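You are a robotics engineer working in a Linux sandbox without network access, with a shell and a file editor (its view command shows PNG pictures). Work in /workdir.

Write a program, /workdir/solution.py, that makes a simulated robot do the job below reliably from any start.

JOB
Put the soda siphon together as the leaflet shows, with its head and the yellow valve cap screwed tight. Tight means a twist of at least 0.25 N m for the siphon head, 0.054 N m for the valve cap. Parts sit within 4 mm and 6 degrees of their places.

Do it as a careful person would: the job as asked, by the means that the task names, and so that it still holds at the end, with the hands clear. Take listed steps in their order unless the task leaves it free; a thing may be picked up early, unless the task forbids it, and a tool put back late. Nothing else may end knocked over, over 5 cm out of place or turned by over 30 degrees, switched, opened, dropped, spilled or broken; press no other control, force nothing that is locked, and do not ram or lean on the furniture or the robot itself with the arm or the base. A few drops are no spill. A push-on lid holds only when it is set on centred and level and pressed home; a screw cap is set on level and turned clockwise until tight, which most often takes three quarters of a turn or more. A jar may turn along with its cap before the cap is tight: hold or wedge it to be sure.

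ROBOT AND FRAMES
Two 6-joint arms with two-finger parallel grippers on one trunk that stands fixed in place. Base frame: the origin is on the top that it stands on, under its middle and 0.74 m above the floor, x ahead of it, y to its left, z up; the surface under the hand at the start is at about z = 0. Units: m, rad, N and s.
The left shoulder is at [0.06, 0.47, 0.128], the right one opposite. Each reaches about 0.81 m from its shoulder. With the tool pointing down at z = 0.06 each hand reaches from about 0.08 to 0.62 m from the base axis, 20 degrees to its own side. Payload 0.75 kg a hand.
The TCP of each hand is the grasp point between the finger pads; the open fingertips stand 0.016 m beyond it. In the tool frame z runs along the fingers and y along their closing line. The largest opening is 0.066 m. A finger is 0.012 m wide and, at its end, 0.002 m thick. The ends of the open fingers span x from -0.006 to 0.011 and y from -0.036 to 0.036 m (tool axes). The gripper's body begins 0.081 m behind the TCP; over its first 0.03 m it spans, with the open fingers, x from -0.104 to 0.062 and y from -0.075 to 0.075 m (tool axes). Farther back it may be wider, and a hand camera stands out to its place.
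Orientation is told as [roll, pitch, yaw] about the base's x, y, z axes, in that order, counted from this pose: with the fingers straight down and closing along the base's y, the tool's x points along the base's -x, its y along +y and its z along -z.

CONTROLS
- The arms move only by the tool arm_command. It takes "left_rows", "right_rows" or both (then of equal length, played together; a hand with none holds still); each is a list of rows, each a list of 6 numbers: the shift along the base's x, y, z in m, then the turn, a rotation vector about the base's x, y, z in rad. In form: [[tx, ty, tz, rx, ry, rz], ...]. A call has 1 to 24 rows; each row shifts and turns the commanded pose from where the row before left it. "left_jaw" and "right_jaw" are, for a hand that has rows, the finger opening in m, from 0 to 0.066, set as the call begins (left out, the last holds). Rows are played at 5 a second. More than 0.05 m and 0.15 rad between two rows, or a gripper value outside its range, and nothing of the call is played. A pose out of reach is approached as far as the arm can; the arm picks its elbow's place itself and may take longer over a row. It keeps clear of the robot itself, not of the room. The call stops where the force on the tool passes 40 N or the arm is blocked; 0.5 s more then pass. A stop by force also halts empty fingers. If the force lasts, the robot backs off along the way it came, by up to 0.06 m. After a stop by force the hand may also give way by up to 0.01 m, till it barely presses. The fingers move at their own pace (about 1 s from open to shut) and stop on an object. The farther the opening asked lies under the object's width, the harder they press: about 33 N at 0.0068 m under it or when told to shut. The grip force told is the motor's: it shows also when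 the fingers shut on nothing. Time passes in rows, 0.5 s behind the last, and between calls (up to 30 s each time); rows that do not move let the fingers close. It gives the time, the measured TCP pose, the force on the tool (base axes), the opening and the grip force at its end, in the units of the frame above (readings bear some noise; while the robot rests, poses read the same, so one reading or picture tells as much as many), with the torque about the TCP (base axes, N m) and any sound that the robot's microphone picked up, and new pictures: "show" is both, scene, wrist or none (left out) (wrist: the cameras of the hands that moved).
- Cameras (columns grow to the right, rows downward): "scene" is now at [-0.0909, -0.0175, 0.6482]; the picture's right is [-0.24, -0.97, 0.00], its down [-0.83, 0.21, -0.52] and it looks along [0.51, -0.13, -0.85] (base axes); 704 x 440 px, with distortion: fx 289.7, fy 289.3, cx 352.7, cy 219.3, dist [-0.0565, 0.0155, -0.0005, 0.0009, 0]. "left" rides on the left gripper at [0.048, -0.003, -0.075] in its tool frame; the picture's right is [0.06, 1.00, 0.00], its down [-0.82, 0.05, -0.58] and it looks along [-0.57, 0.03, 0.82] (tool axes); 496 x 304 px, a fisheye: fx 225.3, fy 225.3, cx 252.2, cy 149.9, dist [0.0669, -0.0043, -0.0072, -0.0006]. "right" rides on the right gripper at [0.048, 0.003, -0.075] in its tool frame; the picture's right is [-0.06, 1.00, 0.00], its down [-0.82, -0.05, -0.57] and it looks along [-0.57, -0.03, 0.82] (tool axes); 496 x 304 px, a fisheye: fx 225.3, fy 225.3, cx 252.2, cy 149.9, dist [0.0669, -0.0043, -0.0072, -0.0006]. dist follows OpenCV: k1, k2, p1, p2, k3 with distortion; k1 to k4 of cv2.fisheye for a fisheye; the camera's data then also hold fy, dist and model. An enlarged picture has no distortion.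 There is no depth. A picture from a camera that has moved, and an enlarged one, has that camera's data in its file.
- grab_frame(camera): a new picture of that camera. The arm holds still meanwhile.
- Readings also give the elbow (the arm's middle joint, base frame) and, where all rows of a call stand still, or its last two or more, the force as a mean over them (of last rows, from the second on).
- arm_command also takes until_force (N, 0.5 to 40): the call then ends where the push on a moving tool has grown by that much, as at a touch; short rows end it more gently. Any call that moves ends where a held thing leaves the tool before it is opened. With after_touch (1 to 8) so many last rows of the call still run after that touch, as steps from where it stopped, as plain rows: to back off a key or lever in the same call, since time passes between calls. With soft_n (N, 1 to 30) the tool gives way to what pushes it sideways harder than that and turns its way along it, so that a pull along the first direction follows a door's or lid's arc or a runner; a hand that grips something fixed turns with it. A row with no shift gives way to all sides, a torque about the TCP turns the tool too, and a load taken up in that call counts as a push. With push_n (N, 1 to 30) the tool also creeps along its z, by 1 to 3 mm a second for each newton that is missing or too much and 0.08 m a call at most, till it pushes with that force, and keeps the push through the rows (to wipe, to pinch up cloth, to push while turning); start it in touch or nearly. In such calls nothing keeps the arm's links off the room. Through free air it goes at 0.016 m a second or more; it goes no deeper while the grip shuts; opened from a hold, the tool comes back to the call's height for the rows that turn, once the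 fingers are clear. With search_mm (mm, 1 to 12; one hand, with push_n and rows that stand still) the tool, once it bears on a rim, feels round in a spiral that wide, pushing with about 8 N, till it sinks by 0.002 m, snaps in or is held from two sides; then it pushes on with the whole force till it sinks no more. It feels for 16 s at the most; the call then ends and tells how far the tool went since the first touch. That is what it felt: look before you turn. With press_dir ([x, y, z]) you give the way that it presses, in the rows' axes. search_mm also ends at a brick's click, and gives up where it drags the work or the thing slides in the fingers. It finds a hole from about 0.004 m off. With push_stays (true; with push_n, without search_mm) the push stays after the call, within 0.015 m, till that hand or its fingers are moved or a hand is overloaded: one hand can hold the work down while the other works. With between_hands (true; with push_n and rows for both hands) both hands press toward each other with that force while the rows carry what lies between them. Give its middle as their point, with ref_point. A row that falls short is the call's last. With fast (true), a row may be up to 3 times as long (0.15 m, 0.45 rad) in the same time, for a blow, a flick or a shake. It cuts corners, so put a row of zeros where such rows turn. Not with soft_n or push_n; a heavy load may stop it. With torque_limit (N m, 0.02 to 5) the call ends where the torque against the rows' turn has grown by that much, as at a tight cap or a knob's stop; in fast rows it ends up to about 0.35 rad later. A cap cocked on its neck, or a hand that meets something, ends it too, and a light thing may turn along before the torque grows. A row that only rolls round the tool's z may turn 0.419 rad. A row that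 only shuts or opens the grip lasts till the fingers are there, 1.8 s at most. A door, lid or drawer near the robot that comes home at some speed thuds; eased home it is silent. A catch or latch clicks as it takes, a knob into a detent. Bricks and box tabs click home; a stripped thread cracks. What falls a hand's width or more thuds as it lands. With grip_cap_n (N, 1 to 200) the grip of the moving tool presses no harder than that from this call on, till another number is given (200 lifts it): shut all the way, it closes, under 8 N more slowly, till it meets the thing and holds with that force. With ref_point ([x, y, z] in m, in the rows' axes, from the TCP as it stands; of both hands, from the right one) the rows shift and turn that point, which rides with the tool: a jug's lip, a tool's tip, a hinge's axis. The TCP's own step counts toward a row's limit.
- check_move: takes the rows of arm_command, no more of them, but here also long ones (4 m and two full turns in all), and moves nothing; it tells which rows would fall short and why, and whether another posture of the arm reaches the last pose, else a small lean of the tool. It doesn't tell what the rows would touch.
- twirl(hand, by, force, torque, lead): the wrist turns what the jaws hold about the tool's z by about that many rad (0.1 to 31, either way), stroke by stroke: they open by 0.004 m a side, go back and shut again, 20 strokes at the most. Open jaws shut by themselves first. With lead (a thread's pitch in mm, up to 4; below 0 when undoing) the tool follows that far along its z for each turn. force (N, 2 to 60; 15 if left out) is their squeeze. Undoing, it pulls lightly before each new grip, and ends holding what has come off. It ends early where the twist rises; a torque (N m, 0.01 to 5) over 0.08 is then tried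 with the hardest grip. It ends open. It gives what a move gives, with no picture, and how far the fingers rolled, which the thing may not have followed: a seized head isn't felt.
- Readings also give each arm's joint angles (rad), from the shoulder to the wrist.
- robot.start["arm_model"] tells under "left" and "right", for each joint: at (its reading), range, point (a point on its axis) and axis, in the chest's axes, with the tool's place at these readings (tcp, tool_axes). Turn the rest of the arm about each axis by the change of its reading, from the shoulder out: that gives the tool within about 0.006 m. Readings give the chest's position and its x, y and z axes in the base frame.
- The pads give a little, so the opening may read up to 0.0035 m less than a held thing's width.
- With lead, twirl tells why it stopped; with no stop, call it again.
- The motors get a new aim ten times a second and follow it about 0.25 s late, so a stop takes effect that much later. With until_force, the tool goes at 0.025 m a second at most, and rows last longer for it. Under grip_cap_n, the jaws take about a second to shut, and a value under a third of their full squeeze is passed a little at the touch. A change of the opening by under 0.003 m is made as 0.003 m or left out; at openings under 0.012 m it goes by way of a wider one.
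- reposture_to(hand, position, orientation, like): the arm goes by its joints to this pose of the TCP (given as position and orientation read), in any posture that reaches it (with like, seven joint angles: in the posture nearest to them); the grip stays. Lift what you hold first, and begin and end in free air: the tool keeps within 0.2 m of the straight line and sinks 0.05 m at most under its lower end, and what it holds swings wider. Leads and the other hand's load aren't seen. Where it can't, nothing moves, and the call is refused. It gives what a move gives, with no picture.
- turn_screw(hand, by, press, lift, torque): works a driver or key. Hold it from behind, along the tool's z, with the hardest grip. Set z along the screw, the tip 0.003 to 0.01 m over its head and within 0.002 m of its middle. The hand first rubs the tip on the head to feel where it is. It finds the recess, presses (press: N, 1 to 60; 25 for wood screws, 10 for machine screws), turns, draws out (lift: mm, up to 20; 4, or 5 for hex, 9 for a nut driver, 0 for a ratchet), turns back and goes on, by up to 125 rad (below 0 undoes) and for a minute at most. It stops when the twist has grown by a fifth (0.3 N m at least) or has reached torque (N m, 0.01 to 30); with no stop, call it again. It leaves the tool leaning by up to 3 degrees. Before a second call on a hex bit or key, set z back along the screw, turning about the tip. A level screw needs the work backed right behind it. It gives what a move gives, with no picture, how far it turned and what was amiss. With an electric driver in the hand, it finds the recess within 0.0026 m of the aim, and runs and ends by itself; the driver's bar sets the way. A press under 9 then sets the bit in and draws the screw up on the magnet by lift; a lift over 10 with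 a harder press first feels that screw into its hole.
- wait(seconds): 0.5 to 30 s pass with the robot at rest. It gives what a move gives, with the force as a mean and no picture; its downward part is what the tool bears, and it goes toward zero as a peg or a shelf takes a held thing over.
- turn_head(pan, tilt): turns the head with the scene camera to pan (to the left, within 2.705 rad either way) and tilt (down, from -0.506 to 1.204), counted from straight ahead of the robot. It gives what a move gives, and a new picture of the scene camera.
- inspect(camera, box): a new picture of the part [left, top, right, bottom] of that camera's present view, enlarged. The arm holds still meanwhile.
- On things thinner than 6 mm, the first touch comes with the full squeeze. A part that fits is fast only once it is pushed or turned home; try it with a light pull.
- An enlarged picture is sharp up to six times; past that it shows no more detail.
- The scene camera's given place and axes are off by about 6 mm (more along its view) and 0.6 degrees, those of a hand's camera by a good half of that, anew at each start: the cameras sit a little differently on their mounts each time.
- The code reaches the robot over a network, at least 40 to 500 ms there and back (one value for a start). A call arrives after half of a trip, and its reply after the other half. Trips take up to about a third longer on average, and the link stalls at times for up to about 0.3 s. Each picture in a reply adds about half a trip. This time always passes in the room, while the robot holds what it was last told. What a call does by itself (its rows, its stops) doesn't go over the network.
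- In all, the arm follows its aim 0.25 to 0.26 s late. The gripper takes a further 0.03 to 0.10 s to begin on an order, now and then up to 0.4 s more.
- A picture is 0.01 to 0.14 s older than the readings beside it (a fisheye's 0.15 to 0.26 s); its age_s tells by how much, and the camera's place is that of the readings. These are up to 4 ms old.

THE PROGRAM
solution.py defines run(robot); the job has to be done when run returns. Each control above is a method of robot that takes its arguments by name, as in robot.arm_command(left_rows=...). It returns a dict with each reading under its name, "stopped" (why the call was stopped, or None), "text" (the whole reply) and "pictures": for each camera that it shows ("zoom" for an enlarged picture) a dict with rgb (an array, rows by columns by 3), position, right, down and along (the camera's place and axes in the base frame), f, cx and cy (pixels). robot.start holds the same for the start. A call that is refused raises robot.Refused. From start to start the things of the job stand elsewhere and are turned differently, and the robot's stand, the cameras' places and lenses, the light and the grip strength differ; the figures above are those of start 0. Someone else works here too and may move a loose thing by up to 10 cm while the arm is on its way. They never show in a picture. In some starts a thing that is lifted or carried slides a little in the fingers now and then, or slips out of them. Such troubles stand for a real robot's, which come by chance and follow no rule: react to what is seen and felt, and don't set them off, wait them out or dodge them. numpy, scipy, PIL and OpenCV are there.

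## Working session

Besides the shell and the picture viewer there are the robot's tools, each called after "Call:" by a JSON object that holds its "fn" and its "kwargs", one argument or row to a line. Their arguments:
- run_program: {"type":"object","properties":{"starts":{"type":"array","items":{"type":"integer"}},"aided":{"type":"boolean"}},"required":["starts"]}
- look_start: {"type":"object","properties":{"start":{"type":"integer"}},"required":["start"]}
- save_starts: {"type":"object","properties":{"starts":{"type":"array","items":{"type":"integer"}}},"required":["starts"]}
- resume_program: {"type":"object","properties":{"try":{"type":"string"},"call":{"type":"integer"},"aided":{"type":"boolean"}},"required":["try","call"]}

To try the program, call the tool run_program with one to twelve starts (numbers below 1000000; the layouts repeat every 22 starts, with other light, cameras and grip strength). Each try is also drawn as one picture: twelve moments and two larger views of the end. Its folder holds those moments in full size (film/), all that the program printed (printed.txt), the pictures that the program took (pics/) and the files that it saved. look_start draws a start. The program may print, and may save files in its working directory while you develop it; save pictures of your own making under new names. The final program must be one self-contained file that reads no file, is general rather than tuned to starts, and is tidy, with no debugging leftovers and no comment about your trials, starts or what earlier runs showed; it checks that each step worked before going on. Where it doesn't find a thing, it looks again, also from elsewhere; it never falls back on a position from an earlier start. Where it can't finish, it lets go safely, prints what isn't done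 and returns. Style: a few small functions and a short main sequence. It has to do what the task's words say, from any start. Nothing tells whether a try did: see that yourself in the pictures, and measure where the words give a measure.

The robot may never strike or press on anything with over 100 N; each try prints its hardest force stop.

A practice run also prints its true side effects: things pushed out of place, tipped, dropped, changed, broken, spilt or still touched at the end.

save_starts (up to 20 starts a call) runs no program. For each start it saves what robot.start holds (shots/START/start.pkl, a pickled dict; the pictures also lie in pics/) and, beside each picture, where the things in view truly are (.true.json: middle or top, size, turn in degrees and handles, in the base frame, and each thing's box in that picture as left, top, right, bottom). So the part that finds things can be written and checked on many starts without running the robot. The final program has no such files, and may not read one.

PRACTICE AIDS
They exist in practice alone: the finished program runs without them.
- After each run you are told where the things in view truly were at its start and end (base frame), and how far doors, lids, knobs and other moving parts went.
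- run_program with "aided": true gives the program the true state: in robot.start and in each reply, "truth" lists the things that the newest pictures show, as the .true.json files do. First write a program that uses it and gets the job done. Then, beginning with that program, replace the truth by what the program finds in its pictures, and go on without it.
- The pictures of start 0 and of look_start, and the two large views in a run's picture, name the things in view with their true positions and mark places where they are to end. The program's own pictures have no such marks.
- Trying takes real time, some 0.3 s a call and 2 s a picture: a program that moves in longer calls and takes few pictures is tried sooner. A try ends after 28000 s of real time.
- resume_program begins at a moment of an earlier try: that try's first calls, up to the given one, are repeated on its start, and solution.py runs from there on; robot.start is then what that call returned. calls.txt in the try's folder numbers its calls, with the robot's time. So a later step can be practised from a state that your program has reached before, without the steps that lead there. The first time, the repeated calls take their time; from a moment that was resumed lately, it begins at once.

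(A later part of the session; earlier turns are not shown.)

```bash
cd /workdir && cat src/c_arm.py src/d_cell.py
```

```text
# ---------------------------------------------------------------- arms

AXES = np.array([Z, Y, Y, Z, Y, Z])
LINKS = np.array([0*Z, 0.06*X + 0.3*Z, 0.3*Z, 0*Z, 0.2*Z, 0*Z])
LIMITS = np.array([[-3.054, -1.815, 0.035, -3.054, -1.833, -3.054], [3.054, 1.222, 3.107, 3.054, 2.199, 3.054]])
JOINT_DOUBT = np.diag(np.array([0.015, 0.03, 0.03, 0.04, 0.05, 0.04])**2)
FINE = np.array([0.3*MM, 0.3*MM, 1*MM, 0.015, 0.015, 0.015])
OPEN = 0.066

# The gripper in its tool frame (mm): a finger's y counts from its pad; balls are centre and radius.
FINGER_EDGES = np.array([[(17, 20, -25), (9, 1.55, 16)], [(6, 0, 16), (-1, 0, 16)], [(-1, 0, 16), (-23.3, 6.17, -45)]])
FINGER = np.array([(9, 0, 16), (9, 2, 16), (-1, 0, 16), (-1, 2, 16), (17, 0, -25), (17, 20, -25), (-8, 20, -25),
                   (22, 6, -80), (22, 40, -80), (-30, 6, -80), (-30, 40, -80), (-23.3, 6, -45)])
FINGER_HULLS = Hull(FINGER), Hull(FINGER*[1, -1, 1])
FINGER_BALLS = np.array([(3, 2, 9, 7), (2, 10, -20, 15), (0, 20, -52, 22)])
HAND_HULLS = [Hull([*product(*spans)]) for spans in (((-22, 22), (-75, 75), (-72, -108)), ((-28, 28), (-28, 28), (-81, -230)),
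                                                     ((-104, -40), (-23, 23), (-81, -125)), ((35, 62), (-9, 9), (-70, -100)))]
HAND_BALLS = np.array([(0, 45, -105, 30), (0, -45, -105, 30), (40, 0, -95, 25), (-75, 0, -105, 32), (0, 0, -120, 40),
                       (0, 0, -170, 42), (0, 0, -210, 45)])


def placed(pose, balls):
    return np.c_[pose(balls[:, :3]*MM), balls[:, 3]*MM]


def eased(count):
    """Fractions of a way, for that many rows at full pace, that start and end gently."""
    count = int(1.5*count) + 1
    return (1 - np.cos(np.pi*np.arange(1, count + 1)/count))/2


def lead(q, way):
    """How far ahead of the joints the aim has to be for them to move that way."""
    stretch = max(0., q[1] + 0.4)
    return (way*np.array([2.5, 9 + 14*stretch, 7, 4, 4, 2]) - [0, 6 + 30*stretch, 0, 0, 0, 0])*1e-3


class Arm:
    """One arm. Its soft joints are steered one by one against their friction, and what its camera shows corrects
    its readings. Poses and `joints` are the best guess at the true ones; `q` and `aim` are as read and as told."""

    def __init__(self, robot, side):
        self.robot, self.side = robot, side
        self.shoulder = np.array([0.06, 0.47 if side == 'left' else -0.47, 0.128])
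        self.offset = np.zeros(6)
        self.camera, self.mount, self.load = Camera(robot, side, robot.start['pictures'][side]), Pose(), None
        camera = self.camera.pose
        self.read(robot.start)
        self.aim = self.solve(Pose(DOWN, self.pose.p))
        self.mount, self.camera.pose = self.pose.inv() @ camera, camera

    @property
    def pose(self):
        return self.camera.pose @ self.mount.inv()

    @property
    def joints(self):
        return self.q + self.offset

    def frames(self, q):
        """The frames at the far ends of the six links; the last one is the tool's."""
        frames = [Pose(p=self.shoulder)]
        for angle, axis, link in zip(q, AXES, LINKS):
            R = frames[-1].R @ rotation(angle*axis)
            frames.append(Pose(R, frames[-1].p + R @ link))
        return frames[1:]

    def jacobian(self, q, point):
        frames = self.frames(q)
        axes = np.array([frame.R @ axis for frame, axis in zip(frames, AXES)])
        return np.c_[np.cross(axes, point - [self.shoulder, *(frame.p for frame in frames[:5])]), axes].T

    def solve(self, pose):
        """The joint angles for a tool pose; for one out of reach, those of the stretched arm."""
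        x, y, z = pose.p - norm(LINKS[4])*pose.z - self.shoulder
        upper, fore, kink = norm(LINKS[1]), norm(LINKS[2]), np.arctan2(LINKS[1, 0], LINKS[1, 2])
        bend = np.arccos(np.clip((x*x + y*y + z*z - upper**2 - fore**2)/(2*upper*fore), -1, 1))
        lean = np.arctan2(np.hypot(x, y), z) - np.arctan2(fore*np.sin(bend), upper + fore*np.cos(bend))
        W = (rotation(np.arctan2(y, x)*Z) @ rotation((lean + bend)*Y)).T @ pose.R
        return np.array([np.arctan2(y, x), lean - kink, bend + kink, np.arctan2(W[1, 2], W[0, 2]),
                         np.arccos(np.clip(W[2, 2], -1, 1)), np.arctan2(W[2, 1], -W[2, 0])])

    def read(self, reply):
        side = self.side
        tool = Pose(Rotation.from_euler('xyz', reply[side + '_orientation']).as_matrix() @ DOWN, reply[side + '_position'])
        q = np.delete(reply[side + '_joint angles'], 2)*([-1, 1, 1, -1, 1, -1] if side == 'left' else 1)
        weights = np.r_[1, 1, 1, .15, .15, .15]
        J = weights[:, None]*self.jacobian(q, tool.p)
        self.q = q + np.linalg.solve(J.T @ J + 4e-4*np.eye(6), J.T @ (weights*(tool - self.frames(q)[-1])))
        self.reply, self.width = reply, reply[side + '_grip_width']
        self.camera.pose = self.frames(self.joints)[-1] @ self.mount
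        if self.load:
            self.load.follow()

    def camera_doubt(self):
        J = self.jacobian(self.joints, self.camera.pose.p)
        return J @ JOINT_DOUBT @ J.T + spread(1e-4, 1e-3)

    def believe_camera(self):
        """Sets the joints' offsets so that the camera lies where its pictures have put it."""
        seen = self.camera.pose
        for _ in range(3):
            self.camera.pose = self.frames(self.joints)[-1] @ self.mount
            J = self.jacobian(self.joints, self.camera.pose.p)
            self.offset = self.offset + JOINT_DOUBT @ J.T @ np.linalg.solve(self.camera_doubt(), seen - self.camera.pose)

    def blockers(self):
        fingers = [Body(hull, self.pose @ Pose(p=side*self.width/2*Y)) for hull, side in zip(FINGER_HULLS, (1, -1))]
        return fingers + [Body(hull, self.pose) for hull in HAND_HULLS]

    def balls(self, q):
        """Balls that cover forearm, hand and load at these joint angles."""
        frames, finger = self.frames(q), FINGER_BALLS + [0, self.width/2/MM, 0, 0]
        balls = [placed(frames[2], np.array([(0, 0, z, 40) for z in (-60, -130, -200)])),
                 placed(frames[5], np.vstack([HAND_BALLS, finger, finger*[1, -1, 1, 1]]))]
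        return np.vstack(balls + ([placed(frames[5] @ self.load.local, np.array(self.load.balls))] if self.load else []))

    def send(self, aims, **options):
        """Plays joint aims as rows; gives whether all of them were played."""
        rows, pose = [], self.frames(self.aim)[-1]
        for aim in np.clip(aims, *(LIMITS + [[0.02], [-0.02]])):
            step = self.frames(aim)[-1] - pose
            count = 1 + int(max(norm(step[:3])/0.04, norm(step[3:])/0.13, *np.abs(aim - self.aim)/0.13))
            for self.aim in np.linspace(self.aim, aim, count + 1)[1:]:
                before, pose = pose, self.frames(self.aim)[-1]
                rows.append((pose - before).tolist())
        for first in range(0, len(rows), 24):
            self.read(self.robot.arm_command(**{self.side + '_rows': rows[first:first + 24]}, **options))
            if self.reply['stopped']:
                self.aim = self.q + lead(self.q, 0)
                return False
        return True

    def drive(self, aims):
        if not self.send(aims):
            raise Setback(f'the {self.side} arm was stopped ({self.reply["stopped"]})')

    def follow(self, path):
        """Moves along a path of joint angles, with the aim so far ahead of each joint as its friction needs."""
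        path = np.vstack([self.q, path - self.offset])
        ways = np.clip(np.diff(path, axis=0)*len(path)/0.004, -1, 1)
        aims = [q + lead(q, way) for q, way in zip(path, [ways[0], *ways])]
        self.drive([*aims, aims[-1], path[-1] + lead(path[-1], 0)])
        self.aim = self.q + lead(self.q, 0)

    def line(self, start, goal, pace):
        """Joint angles along the straight way from joint angles to a tool pose, at pace (m a row)."""
        pose, path = self.frames(start)[-1], [start]
        step = goal - pose
        for share in eased(max(norm(step[:3]), norm(step[3:])/5)/pace):
            path.append(self.solve(pose.moved(share*step[:3], share*step[3:])))
        return np.unwrap(path, axis=0)[1:]

    def move(self, goal, pace=0.008):
        self.follow(self.line(self.joints, goal, pace))

    def nudge(self, change, point, way):
        """One small step of a point; gives the joints' new ways. Shoulder and elbow only turn back where it pays."""
        J, options = self.jacobian(self.joints, point)/FINE[:, None], []
        for used in product([1], [1, 0], [1, 0], [1], [1], [1]):
            step = np.linalg.solve((J*used).T @ (J*used) + 400*np.eye(6), (J*used).T @ (change/FINE))
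            options.append((norm(J @ step - change/FINE)**2 + 0.8*np.sum((used*(step*way <= 0))[1:3]), step))
        step = min(options, key=lambda option: option[0])[1]
        new_way = np.clip(way + step/[4e-3, 1e-6, 1e-6, 4e-3, 4e-3, 4e-3], -1, 1)
        self.drive([self.aim + step + lead(self.q + step, new_way) - lead(self.q, way)])
        return new_way

    def glide(self, goal, point=np.zeros(3), step=3*MM, give=12*MM):
        """Takes a point of the tool frame straight to its place in small, corrected steps.

        Ends early where something holds it back by `give`; gives the distance that is left."""
        start, way, told = self.pose(point), np.zeros(6), 0.
        along = unit(goal(point) - start)
        for _ in range(int(1.5*norm(goal(point) - start)/step) + 9):
            error = np.r_[goal(point) - self.pose(point), (goal - self.pose)[3:]]
            if norm(error/FINE) < 2.2 or told - (self.pose(point) - start) @ along > give:
                break
            far = max(error[:3] @ along - step/2, 0)
            change = 0.6*error + np.r_[along*(min(far, step) - 0.6*far), 0, 0, 0]
            told += change[:3] @ along*(far > 0)
            way = self.nudge(change, self.pose(point), way)
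        if way.any():
            self.drive([self.aim - lead(self.q, way) + lead(self.q, 0)])
        return norm(goal(point) - self.pose(point))

    def roll(self, angle, pace, advance=0., **options):
        """Turns the wrist at pace (rad a row) while the tool goes ahead; gives whether it got all the way."""
        end = self.solve(self.frames(self.aim)[-1] @ Pose(p=advance*Z))
        end[5] = self.aim[5] + angle
        return self.send(np.linspace(self.aim, end, int(abs(angle)/pace) + 2)[1:], **options)

    def jaws(self, opening, **options):
        self.send([self.aim]*(2 + int(abs(opening - self.width)/0.012)), **{self.side + '_jaw': opening}, **options)

    def calibrate(self):
        """Finds how the camera sits on the hand from where it sees the fingers."""
        matches, prior = [], {self.camera: (self.camera.pose, spread(0.004, 0.007))}
        tool = self.pose
        for opening in (0.03, OPEN):
            self.jaws(opening)
            edges = FINGER_EDGES + self.width/2/MM*Y
            fingers = Body(Shape(lines=[edges, edges*[1, -1, 1]]), tool)
            self.camera.pose = prior[self.camera][0]
            match = search(self.camera.zoom(tool([0*Z]), 0.048), fingers, [], 0.012, 0.012)
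            if match.score > SURE:
                matches.append(match._replace(body=fingers))
        adjust(matches, prior)
        self.mount = tool.inv() @ self.camera.pose


# ---------------------------------------------------------------- the things of the job

def column(heights, radius):
    return [(0, 0, z, radius) for z in heights]


# What a thing is like. Lengths are in its own frame, whose origin is the middle of the face that it sits on.
#   shape, balls: its outline, and balls (mm) that cover it
#   level, sunk: the height of its origin as it stands ready, and the height under which the block hides it
#   tint, mark: its colour, and the height and radius of the patch that shows it
#   pad, hold, width, force, tilts: the point of the tool that takes it, at what height, how wide it is there,
#       how hard it may be squeezed, and the tilts of the tool that suit
#   seat, entry, lifts: the height of its place on the part below, how far over that the two first meet,
#       and the heights over that place by which it is lowered
#   pitch, torque: for a threaded part, its thread's pitch and the twist that it is tightened with
KINDS = {
    'bottle': dict(
        shape=Shape([(0, 0), (46, 0, 'cs'), (46, 15, 'cs'), (46, 134.5, 's'), (42, 146, 's'), (35.3, 154, 's'),
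                     (22, 172, 's'), (18.6, 180, 's'), (18.5, 186, 'cs'), (18.5, 209), (19, 209, 's'), (19, 220),
                     (18, 222, 'c'), (15, 222, 'c'), (13.5, 220.5, 'c'), (13.5, 170), (0, 170)]),
        balls=column((40, 80, 120), 48) + column((160,), 32) + column((190, 210), 20),
        tint=(-1, 0, 1), mark=(0.11, 0.045), pad=(0, 0, 0.006), hold=0.186, width=0.037, tilts=(-1.57, -1.65, -1.5)),
    'neck sleeve': dict(
        shape=Shape([(9.4, -50), (11.8, -50), (12.8, -49, 'cs'), (12.8, 0), (17.5, 0, 'cs'), (17.5, 5, 'c'),
                     (10.6, 5, 'c'), (9.4, 3.8, 'c'), (9.4, -50)]),
        balls=column((-5,), 18) + column((-35,), 15), level=0.056, sunk=-0.022,
        tint=(-0.5, 0, 1), mark=(0.005, 0.0175), pad=(0.002, 0, 0.009), hold=0.0025, width=0.035,
        tilts=(0.6, 0.5, 0.7, 0.8, 0.9), seat=0.222, entry=0.05, lifts=(0.038, 0.007)),
    'sealing ring': dict(
        shape=Shape([(4.7, -6), (8.7, -6), (8.7, 0), (17.5, 0, 'cs'), (17.5, 8, 'c'), (6.2, 8, 'c'), (4.7, 6.5, 'c'),
                     (4.7, -6)]),
        balls=column((4,), 18), level=0.034, sunk=0.,
        tint=(1, -1, 0), mark=(0.008, 0.0175), pad=(0.0035, 0, 0.012), hold=0.006, width=0.034, force=8,
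        tilts=(0.5, 0.6, 0.7, 0.8), seat=0.005, entry=0.006, lifts=(0.002,)),
    'riser tube': dict(
        shape=Shape([(0, -190.5), (4, -190.5, 'cs'), (4, 0), (9, 0, 'cs'), (8.9, 13.5, 'c'), (2.5, 13.5, 'c'), (0, 13.5)]),
        balls=column(range(5, -190, -21), 10), level=0.1965, sunk=-0.1625,
        tint=(-0.6, 0, 1), mark=(0.011, 0.009), pad=(0.002, 0, 0.009), hold=0.007, width=0.018,
        tilts=(0.9, 0.8, 0.7, 1.0, 1.1, 1.2, 1.3), seat=0.008, entry=0.1905, lifts=(0.178, 0.11, 0.04, 0.007)),
    'siphon head': dict(
        shape=Shape([(19.5, 0), (24.8, 0, 'cs'), (24.8, 29.2, 'c'), (21.5, 29.2, 'cs'), (21.5, 45, 'c'), (20.1, 52, 'o'),
                     (10.9, 60, 'c'), (4.9, 60, 's'), (4.9, 69.8), (3.9, 71, 'c'), (0, 71), (0, 42), (19.5, 42)],
                    lines=[[(x, side*y, z), (x2, side*y, z2)] for side in (1, -1)
                           for x, x2, y, z, z2 in ((22, 40, 6.9, 52.5, 49.5), (-24, -34, 5.3, 45, 44))],
                    solids=[[*product([19], (-6.6, 6.6), (48, 52.6)), *product([57], (-6.6, 6.6), (42, 46.2))],
                            [*product((-20, -42), (-4.9, 4.9), [44]), *product((-20, -42), (-3, 3), (40, 48))]]),
        balls=column((22, 50), 25) + [(42, 0, 46, 16), (-46, 0, 36, 18)],
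        tint=(-1, 0, 0.7), mark=(0.035, 0.025), hold=0.014, width=0.0496,
        seat=0.205, entry=0.044, lifts=(0.036, 0.02, 0.007), pitch=0.0025, torque=0.15),
    'valve cap': dict(
        shape=Shape([(5, 0), (9.85, 0, 'cs'), (9.9, 16.5, 'o'), (9.72, 17.22, 'o'), (9.21, 17.76, 'o'), (8.4, 18, 'o'),
                     (0, 18), (0, 14), (5, 14)]),
        balls=column((10,), 12),
        tint=(0, 0.9, -1), mark=(0.012, 0.009), hold=0.008, width=0.02, force=15,
        seat=0.061, entry=0.01, lifts=(0.,), pitch=0.001, torque=0.06)}


class Thing(Body):
    """A thing of the job. It stands on the table, or rides on a parent (a hand or the bottle) at the pose `local`."""

    level, sunk, pad, force, tilts, pitch = 0., -1., (0, 0, 0.012), 200, (0.,), 0.

    def __init__(self, name):
        self.name, self.pose, self.parent, self.local, self.squash = name, None, None, None, np.eye(3)
        vars(self).update(KINDS[name])

    def attach(self, parent):
        self.parent, self.local = parent, parent and parent.pose.inv() @ self.pose

    def follow(self):
        if self.parent:
            self.pose = self.parent.pose @ self.local

    def upright(self, position):
        return Pose(self.pose.moved(turn=arc(self.pose.z, Z)).R, position)

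    def prior(self, doubt):
        if self.parent:
            return self.pose, spread(0.03*doubt, 0.06*doubt)
        return self.upright([*self.pose.p[:2], self.level]), np.diag(np.array([4*MM, 4*MM, 0.3*MM, 0.004, 0.004, 0.3])**2)

    def rests(self, spot):
        """The poses in which it may stand with its mark at that spot."""
        return [Pose(rotation(spin*Z), [*spot[:2], self.level]) for spin in SPINS[::1 if len(self.shape.lines) else 99]]


# ---------------------------------------------------------------- seeing and moving in the cell

WIDE, FAIR, CLOSE = 1., 0.35, 0.18
SPINS = np.radians(np.arange(0, 360, 10))
ROBOT = np.array([(0.01, 0, 0, 0.055), *((0.01 - 0.2*z, 0, z, 0.035) for z in np.arange(0.05, 0.6, 0.05)),
                  *((x, y, z, r) for y in (0.47, -0.47) for x, z, r in ((0.06, 0, 0.1), (0.06, 0.1, 0.06), (-0.05, 0, 0.06)))])
LEAFLET = np.array([(0.27 + 0.5*z, y, z, 0.03) for y in np.arange(-0.65, -0.09, 0.05) for z in np.arange(0, 0.26, 0.05)])


def squeeze(margin, enough):
    return np.sum(np.maximum(1 - np.asarray(margin)/enough, 0)**2)


def gaps(balls, obstacles):
    return (norm(balls[:, None, :3] - obstacles[:, :3]) - obstacles[:, 3]).min(1) - balls[:, 3]


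class Cell:
    """The robot and what is known of the things before it."""

    def __init__(self, robot):
        self.robot, self.things = robot, [Thing(name) for name in KINDS]
        self.bottle = self.things[0]
        self.left, self.right = self.arms = Arm(robot, 'left'), Arm(robot, 'right')
        self.scene = Camera(robot, 'scene', robot.turn_head(pan=0., tilt=1.15)['pictures']['scene'])

    def other(self, arm):
        return self.left if arm is self.right else self.right

    def blockers(self, camera, thing):
        """What may hide the thing from the camera."""
        hands = [body for arm in self.arms for body in arm.blockers()[:2 if arm.camera is camera else None]]
        return hands + [other for other in self.things if other is not thing and other.pose]

    def observe(self, cameras, things, points, radius, doubt):
        """Looks at the points with each camera, and makes all poses agree with where the things show.

        doubt tells how far off the poses may be, as a share of the worst. Gives the matches that were used."""
        reply, matches = self.robot.wait(seconds=0.5), []
        priors = {self.scene: (self.scene.pose, spread(0.006, 0.01)*doubt**4)}
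        for arm in self.arms:
            arm.read(reply)
            priors[arm.camera] = arm.camera.pose, arm.camera_doubt()*doubt**2
        views = [view for camera in cameras if (view := camera.zoom(np.array(points), radius + 0.025*doubt))]
        for thing in things:
            found = []
            for view in views:
                wide = CLOSE if any(m.view is view and m.body is thing.parent for m in matches) else doubt
                lean = (0.03 + 0.06*wide)*(2 if thing.parent else 1)
                found.append(search(view, thing, self.blockers(view.eye, thing), 0.025*wide, lean))
            for match in sorted((m for m in found if m.score > SURE), key=lambda m: -m.score*len(m.points)):
                priors.setdefault(thing, thing.prior(doubt))
                matches = merge(matches, match._replace(body=thing), priors)
            for other in set(self.things) - set(priors):
                other.follow()
        for thing in things:
            thing.attach(thing.parent)
        for arm in self.arms:
            arm.believe_camera()
        return matches

    def locate(self, camera, thing):
        """Looks for a thing's outline on the patches of its colour; gives whether it was found."""
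        screens = np.vstack([ROBOT[ROBOT[:, 2] < 0.38], *self.balls_of_things([thing])])*[1, 1, 1, 0.75]
        best, blockers, (height, radius) = NO_MATCH, self.blockers(camera, thing), thing.mark
        for spot in camera.patches(thing.tint, thing.level + height, radius, screens)[:10]:
            if best.score < 0.7 and (view := camera.zoom(spot - np.outer([-1, 0, 1], max(height - 0.04, 0)*Z), radius + 0.045)):
                trials = [trial for pose in thing.rests(spot) for trial in scatter(view, thing.at(pose), blockers, 0.035, 0, 2, 4)]
                for _, pose in sorted(trials, key=lambda trial: -trial[0])[:1]:
                    ray = pose(height*Z) - camera.pose.p
                    pose = pose.moved(ray*(thing.level - pose.p[2])/ray[2])
                    best = better(best, search(view, thing.at(pose), blockers, 0.015, 0.08))
        thing.attach(None)
        thing.pose = best.body.pose if best.score > SURE else None
        for _ in range(3*bool(thing.pose)):
            adjust([best._replace(body=thing)], {thing: thing.prior(WIDE)})
        return bool(thing.pose)

    def balls_of_things(self, ignore):
        return [placed(thing.pose, np.array(thing.balls)) for thing in self.things if thing.pose and thing not in ignore]

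    def obstacles(self, arm, ignore=(), with_other=True):
        other = self.other(arm)
        return np.vstack([ROBOT, LEAFLET, *self.balls_of_things([arm.load, *ignore]), *[other.balls(other.joints)]*with_other])

    def strain(self, arm, q, obstacles):
        """How near a posture comes to obstacles, the table and the joints' limits."""
        balls = arm.balls(q)
        floor = balls[:10, 2] - balls[:10, 3] - 0.02
        room = np.minimum(q - arm.offset - LIMITS[0], LIMITS[1] - q + arm.offset)
        return squeeze(gaps(balls, obstacles), 0.03) + squeeze(floor, 0.03) + 2*squeeze(room, 0.15) + 4*squeeze(q[2] - 0.2, 0.8)

    def awkward(self, arm, pose, obstacles):
        """How ill a tool pose is suited for fine work."""
        q = arm.solve(pose)
        beyond = norm(arm.frames(q)[-1].p - pose.p)
        return self.strain(arm, q, obstacles) + 3*squeeze(q[4], 0.6) + 0.02*q[3]**2 + 500*beyond

    def travel(self, arm, goal):
        """Goes up, over and down to a pose, at the height that keeps best clear of everything."""
        end, obstacles, routes = arm.solve(goal), self.obstacles(arm), []
        for height in (0., 0.14, 0.2, 0.26, 0.29, 0.32, 0.36, 0.4, 0.46):
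            up = arm.line(arm.joints, arm.pose.moved(max(height - arm.pose.p[2], 0)*Z), 0.03)
            down = arm.line(end, goal.moved(max(height - goal.p[2], 0)*Z), 0.025)
            swing = down[-1] - up[-1]
            over = up[-1] + np.outer(eased(norm(swing*[14, 14, 12, 10, 10, 9])), swing)
            route = np.vstack([up, over, down[-2::-1], end])
            routes.append((sum(self.strain(arm, q, obstacles) + 0.02 for q in route), route))
        arm.follow(min(routes, key=lambda route: route[0])[1])
        if norm(arm.pose.p - goal.p) > 0.02:
            raise Setback(f'the {arm.side} arm does not reach its place')

    def park(self, arm):
        goal = Pose(tool_axes(0, -0.1), [0.27, 0.45, 0.27] if arm is self.left else [0.22, -0.45, 0.33])
        if norm(arm.pose.p - goal.p) > 0.03:
            self.travel(arm, goal)
```

```bash
cd /workdir && cat src/e_job.py src/t1.py src/debug.py
```

```text
# ---------------------------------------------------------------- the steps of the job

def grip_pose(part, spin, tilt):
    """The tool's pose in the part's frame."""
    axes = tool_axes(spin, tilt)
    return Pose(axes, part.hold*Z - axes @ part.pad)


def backed(pose, distance):
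    return pose.moved(distance*(0.2*Z - pose.z))


def seat_of(cell, part, below):
    """Where a part's origin belongs."""
    return cell.bottle.pose((below.local.p if below.parent else 0) + part.seat*Z)


def placing(cell, arm, part, below, grip, obstacles):
    """The best way round to hold a part over its seat: its cost, and the part's pose on the seat."""
    options = []
    for seat in (Pose(rotation(spin*Z), seat_of(cell, part, below)) for spin in SPINS):
        cost = sum(cell.awkward(arm, seat.moved(lift*Z) @ grip, obstacles) for lift in (0.01, part.entry + 0.015))
        options.append((cost + 2*abs(arm.solve(seat @ grip)[5] + STROKE)*bool(part.pitch), seat))
    return min(options, key=lambda option: option[0])


def choose_grip(cell, arms, part, below=None):
    """The arm and the grip that suit best both for taking a part and for setting it on its seat."""
    options = []
    for arm, (rank, tilt) in product(arms, enumerate(part.tilts)):
        obstacles = cell.obstacles(arm, [part], below is None)
        later = placing(cell, arm, part, below, grip_pose(part, 0, tilt), obstacles)[0] if below else 0
        for spin in SPINS:
            grip, askew = grip_pose(part, spin, tilt), 8*np.sin(spin)**2*len(part.shape.lines)
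            pose = part.pose @ grip
            cost = sum(cell.awkward(arm, p, obstacles) for p in (pose, backed(pose, 0.06), pose.moved(0.03*Z)))
            options.append((cost + later + askew + 0.1*rank, arm, grip))
    return min(options, key=lambda option: option[0])[1:]


def look_at(cell, arm, part, doubt):
    points = part.pose(np.outer([part.hold, part.shape.height - 0.015], Z))
    if not cell.observe([arm.camera], [part], points, min(part.shape.radius + 0.014, 0.033), doubt):
        if doubt == WIDE:
            raise Setback(f'the {part.name} is not where it was seen')
        look_at(cell, arm, part, WIDE)


def grasp(cell, arm, part, grip):
    """Closes in on a part under the hand's camera and takes hold of it."""
    arm.jaws(min(OPEN, part.width + 0.026))
    cell.travel(arm, backed(part.pose @ grip, 0.065))
    for back, doubt in ((0.025, WIDE), (0., FAIR), (0., CLOSE)):
        look_at(cell, arm, part, doubt)
        (arm.move if back else arm.glide)(backed(part.pose @ grip, back))
    clamp(arm, part)


def clamp(arm, part):
    arm.jaws(0., grip_cap_n=part.force)
    if abs(arm.width + 0.0015 - part.width) > 0.005:
        raise Setback(f'the fingers missed the {part.name}')


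def let_go(arm, part, distance):
    arm.jaws(min(OPEN, part.width + 0.018))
    arm.load = None
    arm.move(backed(arm.pose, distance))


def fetch(cell, arms, part, below):
    """Lifts a part from where it stands; gives the arm that has it."""
    if part.parent in arms:
        return part.parent
    arm, grip = choose_grip(cell, arms, part, below)
    cell.park(cell.other(arm))
    grasp(cell, arm, part, grip)
    part.attach(arm)
    if part.name == 'sealing ring':
        part.squash = np.eye(3) - (1 - (arm.width + 0.0004)/0.035)*np.outer(part.local.R[1], part.local.R[1])
    depth = max(0, part.sunk - part.shape.corners[:, 1].min())
    arm.load, part.sunk = part, -1.
    arm.glide(arm.pose.moved((depth + 0.008)*Z), step=5*MM)
    look_at(cell, arm, part, FAIR)
    return arm


def watch(cell, arm, hand, tilt):
    """Sets an arm's camera to look at the bottle's neck from the side, clear of the other hand at that pose."""
    other = cell.other(arm)
    obstacles = np.vstack([cell.obstacles(arm), other.balls(other.solve(hand))])
    poses = [Pose(tool_axes(spin, tilt), cell.bottle.pose.p + 0.28*Z) for spin in SPINS]
    poses = [pose.moved(-0.12*unit(pose.z*[1, 1, 0])) for pose in poses]
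    arm.jaws(OPEN)
    cell.travel(arm, min(poses, key=lambda pose: cell.awkward(arm, pose, obstacles) + 0.3*abs(pose.z @ hand.z - 0.5)))
    if not cell.observe([arm.camera], [cell.bottle], cell.bottle.pose([0.2*Z]), 0.05, WIDE):
        raise Setback('the bottle is not where it was seen')


def line_up(cell, arm, part, below, lift, doubt):
    """Looks from all sides; gives the tool's pose, and the point to steer, for the part at lift over its seat."""
    cameras, things = [arm.camera, cell.other(arm).camera, cell.scene], [*dict.fromkeys([cell.bottle, below, part])]
    mouth = seat_of(cell, part, below) + max(part.entry + part.shape.corners[:, 1].min(), 0)*Z
    matches = cell.observe(cameras, things, [mouth - 0.015*Z, mouth + 0.025*Z], 0.035, doubt)
    together = any(a.view is b.view and a.body is part and b.body is not part for a, b in product(matches, matches))
    if not together and (part.pose.p - seat_of(cell, part, below))[2] > part.entry:
        if doubt == WIDE:
            raise Setback(f'no camera shows the {part.name} over the {below.name}')
        return line_up(cell, arm, part, below, lift, WIDE)
    goal = part.upright(seat_of(cell, part, below) + lift*Z) @ part.local.inv()
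    return goal, part.local(-min(part.entry, lift)*Z)


def set_on(cell, arm, part, below):
    """Carries the held part to the bottle and lowers it into its place, watched by the other hand's camera."""
    grip = part.local.inv()
    seat = placing(cell, arm, part, below, grip, cell.obstacles(arm, [part], False))[1]
    watch(cell, cell.other(arm), seat @ grip, -1.9 if part.pitch else 0.7)
    cell.travel(arm, seat.moved((part.entry + (0.016 if part.pitch else 0.03))*Z) @ grip)
    arm.move(line_up(cell, arm, part, below, part.entry + 0.012, WIDE)[0])
    arm.glide(*line_up(cell, arm, part, below, part.entry + 0.006, FAIR))
    for lift in part.lifts:
        step = (3 if part.entry - lift < 0.02 or part.pitch else 6)*MM
        arm.glide(*line_up(cell, arm, part, below, lift, CLOSE), step=step, give=2*step)
    line_up(cell, arm, part, below, lift, CLOSE)
    if (part.pose.p - seat_of(cell, part, below))[2] > lift + 0.0025 + 2*part.pitch + 0.002*bool(part.pitch):
        raise Setback(f'the {part.name} does not go down into its place')


def check_seat(cell, part, below):
    cameras = [cell.left.camera, cell.right.camera, cell.scene]
    matches = cell.observe(cameras, [cell.bottle, part], part.pose([0*Z]), 0.045, FAIR)
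    error = part.pose - part.upright(seat_of(cell, part, below))
    if part not in [match.body for match in matches] or norm(error[:3]) > 0.003 or norm(error[3:]) > 0.08:
        raise Setback(f'the {part.name} does not sit in its place')


def stack(cell, part, below):
    arm = fetch(cell, cell.arms, part, below)
    set_on(cell, arm, part, below)
    part.pose, part.squash = part.upright(seat_of(cell, part, below)), np.eye(3)
    part.attach(cell.bottle)
    let_go(arm, part, 0.04)
    check_seat(cell, part, below)


def hold_bottle(cell):
    grasp(cell, cell.left, cell.bottle, choose_grip(cell, [cell.left], cell.bottle)[1])


def make_room(cell):
    """Carries the bottle to the nearest free place where the right hand can work on its top."""
    bottle, arm = cell.bottle, cell.left
    places = bottle.pose.p + np.array([*product(*[np.arange(-0.2, 0.2, 0.005)]*2, [0])])
    reach, way = norm((places - cell.right.shoulder)[:, :2]), norm(places - bottle.pose.p)
    if norm((bottle.pose.p - cell.right.shoulder)[:2]) > 0.435:
        cell.park(cell.right)
        loose = np.vstack([ROBOT, LEAFLET, *cell.balls_of_things([t for t in cell.things if t is bottle or t.parent])])
        free = gaps(np.c_[places + 0.03*Z, 0*way + 0.046], loose) > 0.03
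        shift = places[np.argmin(way + (reach > 0.425) + (places[:, 0] < 0.125) + 3*~free)] - bottle.pose.p
        hold_bottle(cell)
        start = arm.pose
        arm.glide(start.moved(0.01*Z), give=0.03)
        arm.glide(start.moved(0.01*Z + shift), step=5*MM, give=0.03)
        arm.glide(start.moved(shift - 0.001*Z))
        bottle.pose = bottle.pose.moved(shift)
        for thing in cell.things:
            thing.follow()
        let_go(arm, bottle, 0.06)


STROKE = 2.8


def wind_back(cell, arm, part):
    """Lets go of a threaded part, turns the hand back as far as it can, over a lever if there is one, and grips anew."""
    start, lever = arm.pose, len(part.shape.lines) > 0
    angles = np.linspace(arm.q[5] + STROKE, 1, 50)
    angle = next(a for a in angles if not lever or abs(part.pose.R[:, 0] @ start.R @ rotation(-a*Z) @ Y) < 0.5)
    part.pose = part.pose.moved(0)
    arm.jaws(min(OPEN, part.width + 0.018))
    if lever:
        arm.move(start.moved(0.052*Z), 0.012)
    arm.roll(-angle, 0.125)
    goal = start @ Pose(rotation(-angle*Z))
    if lever:
        arm.move(goal.moved(0.008*Z), 0.012)
    arm.glide(goal)
    clamp(arm, part)


def tighten(cell, arm, part):
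    for _ in range(8):
        angle = STROKE - arm.aim[5]
        part.attach(arm)
        free = arm.roll(angle, 0.06, part.pitch*angle/(2*np.pi), torque_limit=part.torque)
        part.follow()
        part.attach(cell.bottle)
        tell(cell, part)
        if not free:
            return probe(cell, arm, part)
        wind_back(cell, arm, part)
    raise Setback(f'the {part.name} does not get tight')


def screw(cell, part, below):
    arm = cell.right
    if part.parent is cell.bottle:
        cell.park(cell.left)
        grasp(cell, arm, part, choose_grip(cell, [arm], part)[1])
    else:
        fetch(cell, [arm], part, below)
        make_room(cell)
        set_on(cell, arm, part, below)
        arm.load = None
        part.attach(cell.bottle)
    hold_bottle(cell)
    tighten(cell, arm, part)
    let_go(arm, part, 0.045 if len(part.shape.lines) else 0.02)
    let_go(cell.left, cell.bottle, 0.07)
    part.local = Pose(part.local.moved(turn=arc(part.local.z, Z)).R, part.local.p*Z)
    check_seat(cell, part, below)
    part.local = Pose(part.local.moved(turn=arc(part.local.z, Z)).R, part.local.p*Z)


def back_off(cell):
    """Gets both hands clear of everything; a part that is carried stays in the hand."""
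    for arm in cell.right, cell.left:
        if arm.load and abs(arm.width + 0.0015 - arm.load.width) > 0.005:
            arm.load.attach(None)
            arm.load = None
        if arm.load:
            arm.glide(arm.pose.moved(np.clip(0.26 + arm.load.entry/2 - arm.load.pose.p[2], 0, arm.load.entry + 0.01)*Z), step=6*MM)
        elif arm.pose.p[2] < 0.32:
            arm.jaws(OPEN)
            arm.move(backed(arm.pose, 0.04))
    for arm in cell.arms:
        cell.park(arm)
        arm.offset = np.zeros(6)


def survey(cell, part):
    """Finds the bottle and the loose parts; the bottle and that part are also looked for with the hands' cameras."""
    for thing in cell.things:
        if thing.parent in cell.arms or thing.parent and thing is not part:
            thing.follow()
        elif not (thing.pose and cell.observe([cell.scene], [thing], thing.pose([thing.mark[0]*Z]), 2*thing.mark[1], WIDE)):
            if not cell.locate(cell.scene, thing) and thing in (cell.bottle, part):
                seek(cell, thing)


def seek(cell, thing):
    for arm, spin in product(cell.arms, (0, 1.5, -1.5)):
        if not arm.load:
            cell.travel(arm, Pose(tool_axes(spin, 0), [0.15, 0.55*arm.shoulder[1], 0.3]))
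            found = cell.locate(arm.camera, thing)
            cell.park(arm)
            if found:
                return
    raise Setback(f'the {thing.name} is nowhere to be seen')


def get_ready(cell):
    for arm in cell.arms:
        arm.move(Pose(DOWN, arm.pose.p - 0.03*X + 0.03*np.sign(arm.shoulder[1])*Y), 0.02)
        cell.park(arm)
        arm.calibrate()


def run(robot):
    cell = Cell(robot)
    bottle, sleeve, ring, tube, head, cap = cell.things
    steps = [(stack, sleeve, bottle), (stack, ring, sleeve), (stack, tube, ring), (screw, head, bottle), (screw, cap, head)]
    get_ready(cell)
    survey(cell, sleeve)
    for step, part, below in steps[:NSTEPS]:
        say('=====', part.name)
        for attempt in range(3):
            try:
                if attempt or not part.pose:
                    back_off(cell)
                    survey(cell, part)
                step(cell, part, below)
                break
            except Setback as setback:
                say('SETBACK', setback)
                print(f'Setback: {setback}')
        else:
            break
    back_off(cell)


NSTEPS = 0
def tell(cell, part):
    R = cell.right; T = {t['name']: t for t in cell.robot.grab_frame(camera='scene').get('truth') or []}; b = T.get('siphon bottle'); T = T.get(part.name)
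    say(f"q6 {R.q[5]:.3f} lag {R.aim[5]-R.q[5]:.3f} T {R.reply['right_wrist_torque'][2]} LT {R.reply['left_wrist_torque'][2]} Fz {R.reply['right_force'][2]} z {part.pose.p[2]*1e3:.1f}", T and (T['foot_top_z'], T['yaw'], T['tilt']) or '', b and b['yaw'])
def probe(cell, R, part):
    top = 0.55 if part.pitch > 0.002 else 0.2
    for i in range(40):
        R.send([R.aim + [0, 0, 0, 0, 0, 0.012 if top > .3 else 0.006]]*3)
        if i % 3 == 0: tell(cell, part)
        else: say(f"q6 {R.q[5]:.3f} lag {R.aim[5]-R.q[5]:.3f} T {R.reply['right_wrist_torque'][2]} LT {R.reply['left_wrist_torque'][2]}")
        if R.reply['right_wrist_torque'][2] > top or R.q[5] > 2.93: break
    tell(cell, part)


# ================================================================ DEBUG
import pickle, time, os, traceback
np.set_printoptions(precision=2, suppress=True, linewidth=200)
CASES = []
LOG, DBG = [], dict(n=0, truth={}, t=0, f=open('log.txt', 'w', buffering=1))
NAMES = {'bottle': 'siphon bottle'}
T0 = time.time()
def say(*a): print(f"[{DBG['n']:3d} {DBG['t']:4.0f}s {time.time()-T0:4.0f}w {time.process_time():3.0f}c]", *a, file=DBG['f'])
class Rec:
    def __init__(s, robot):
        s.robot, s.start, s.Refused = robot, robot.start, robot.Refused; s.note(robot.start)
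    def note(s, r):
        for t in r.get('truth') or []: DBG['truth'][t['name']] = dict(t, n=DBG['n'])
        DBG['t'] = r.get('time', DBG['t'])
    def __getattr__(s, name):
        if name.startswith('__'): raise AttributeError(name)
        def f(**k):
            DBG['n'] += 1
            r = getattr(s.robot, name)(**k); s.note(r)
            LOG.append((name, k, {a: b for a, b in r.items() if a != 'pictures'}))
            extra = [l[:230] for l in r['text'].split('\n') if l and not l.startswith(('left_', 'right_', 'chest', 'head pan', 'time', 'truth')) and 'joints allow' not in l]
            if name not in ('inspect', 'turn_head', 'grab_frame') and (extra or r['stopped']): say('   !!', name, r['stopped'], extra)
            return r
        return f
    def __reduce__(s): return (str, ('robot',))
def tru(thing):
    t = DBG['truth'].get(NAMES.get(thing.name, thing.name))
    return t and f"true {np.array(t['centre'])*1e3} z{t['foot_top_z']} tilt {t['tilt']} yaw {t['yaw']} @{t['n']}"
def est(thing):
    z = thing.shape.corners[:, 1]
    return f"{thing.name} est {np.round(thing.pose([0, 0, (z.min()+z.max())/2])*1e3, 1)} tilt {np.degrees(arc(Z, thing.pose.z))[:2]}"
def draw(view, body, blockers, name, text):
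    im = (255*(view.rgb/255.)**0.7).astype(np.uint8)[..., ::-1].copy()
    m = view.match(body, blockers, 2); px = view.project(body.pose(m.points))
    for p, e, c in zip(px, misfit(m), m.weights):
        cv2.circle(im, tuple(int(v) for v in np.round(p*16)), 16, (0, 255, 0) if abs(e) < 1.2 and c > .2 else (255, 0, 255), -1, cv2.LINE_AA, 4)
    cv2.putText(im, text, (3, 16), 0, 0.55, (0, 255, 255), 2)
    cv2.imwrite(name, im, [cv2.IMWRITE_JPEG_QUALITY, 85])
_search = search
def search(view, body, blockers, doubt, lean):
    DBG['deep'] = DBG.get('deep', 0) + 1
    try: M = _search(view, body, blockers, doubt, lean)
    finally: DBG['deep'] -= 1
    hits, m = M.score, M if M.body else None
    CASES.append((DBG['n'], view.eye.name, view.eye.pose, copy(body), [copy(b) for b in blockers], doubt, lean, hits, m and m.body.pose))
    CASES[-1][3].parent = None
    name = getattr(body, 'name', 'fingers').split()[-1]
    d = norm(m.body.pose(m.points.mean(0)) - body.pose(m.points.mean(0)))*1e3 if m and len(m.points) else -1
    DBG.setdefault('seen', []).append(f"{view.eye.name[0]}.{name[:3]} {hits*100:.0f}/{m and len(m.points) or 0} d{d:.1f}")
    draw(view, m.body if m else body, blockers, f"o{DBG['n']:03d}_{view.eye.name}_{name}.jpg", f"{DBG['n']} {view.eye.name} {name} {hits:.2f}")
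    return M
_merge = merge
def merge(matches, match, priors):
    r = _merge(matches, match, priors)
    if len(r) == len(matches): DBG['seen'].append(f'ODDS {match.view.eye.name[0]}.{match.body.name.split()[-1]}')
    return r
def mid(thing):
    if thing.name == 'bottle': return thing.pose([0, 0, .111])*1e3
    z = thing.shape.corners[:, 1]; return thing.pose([0, 0, (z.min()+z.max())/2])*1e3
_observe = Cell.observe
def observe(self, cameras, things, *a, **k):
    DBG['seen'] = []; r = _observe(self, cameras, things, *a, **k); s = ''
    for t in things[-1:]:
        T = DBG['truth'].get(NAMES.get(t.name, t.name)); B = DBG['truth'].get('siphon bottle')
        if t is self.bottle and len(things) > 1: continue
        s += f" | {np.round(mid(t) - (self.bottle.pose.p*1e3 if self.bottle.pose else 0), 1)} tilt {np.degrees(arc(Z, t.pose.z))[:2].round(1)}"
        if T and B: s += f" true {np.array(T['centre'])*1e3 - np.array(B['centre'])*[1e3, 1e3, 0]} {T['tilt']} y{T['yaw']}"
    say('  see', ', '.join(DBG['seen']), s, *[f'off{np.degrees(a.offset).round(1)}' for a in self.arms if a.camera is cameras[0]])
    return r
Cell.observe = observe
_locate = Cell.locate
def locate(self, camera, thing):
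    DBG['seen'] = []; r = _locate(self, camera, thing); T = DBG['truth'].get(NAMES.get(thing.name, thing.name))
    say('  locate', ', '.join(DBG['seen']), r and (mid(thing).round(0), round(np.degrees(np.arctan2(thing.pose.R[1, 0], thing.pose.R[0, 0])) - 90)), T and (np.array(T['centre'])*1e3, T['yaw']))
    return r
Cell.locate = locate
_follow, _glide = Arm.follow, Arm.glide
def follow(self, path):
    start = self.pose
    try: _follow(self, path)
    finally:
        goal = self.frames(path[-1])[-1]; e = self.pose - goal
        say(f"{self.side} move by {((goal.p-start.p)*1e3).round(0)} to {(goal.p*1e3).round(0)} err {(e[:3]*1e3).round(1)} {np.degrees(e[3:]).round(1)} q {self.q} w {self.width}")
_drive = Arm.drive
def drive(self, aims):
    _drive(self, aims); DBG.setdefault('trace', []).append((self.pose, 0))
Arm.drive = drive
def glide(self, goal, point=np.zeros(3), *a, **k):
    DBG['trace'] = []; start = self.pose(point); ok = _glide(self, goal, point, *a, **k)
    e = np.array([p(point) - goal(point) for p, _ in DBG['trace']]).reshape(-1, 3)*1e3; al = unit(goal(point) - start)
    side = norm(e - np.outer(e @ al, al))
    say(f"{self.side} glide by {((goal(point)-start)*1e3).round(1)} err {((self.pose(point)-goal(point))*1e3).round(1)} {np.degrees((self.pose-goal)[3:]).round(1)} left {' '.join(f'{v:.0f}' for v in -e @ al)} side {' '.join(f'{v:.1f}' for v in side)} F {self.reply[self.side+'_force']} w {self.width}")
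    return ok
Arm.follow, Arm.glide = follow, glide
_jaws = Arm.jaws
def jaws(self, opening, **k):
    _jaws(self, opening, **k); say(self.side, 'jaws', opening, k, '->', self.width, self.reply[self.side + '_gripper_force'])
Arm.jaws = jaws
def checkpoint(cell, name):
    say('==== checkpoint', name, 'call', DBG['n'])
    pickle.dump(cell.__dict__, open(f'cp_{name}.pkl', 'wb')) if False else None
_run = run
def run(robot):
    try: _run(Rec(robot))
    except Exception: say(traceback.format_exc()); print(traceback.format_exc()[-600:])
    finally:
        pickle.dump(LOG, open('log.pkl', 'wb'))
        P = lambda p: p and (p.R, p.p)
        pickle.dump([dict(n=n, cam=c, eye=P(e), name=getattr(b, 'name', 'fingers'), pose=P(b.pose), sunk=b.sunk, squash=b.squash, height=b.shape.height, doubt=d, lean=l, hits=h, found=P(f), fingers=[P(x.pose) for x in bl if isinstance(x.shape, Hull)], others=[(x.name, P(x.pose)) for x in bl if hasattr(x, 'name')]) for n, c, e, b, bl, d, l, h, f in CASES], open('cases.pkl', 'wb'))
```

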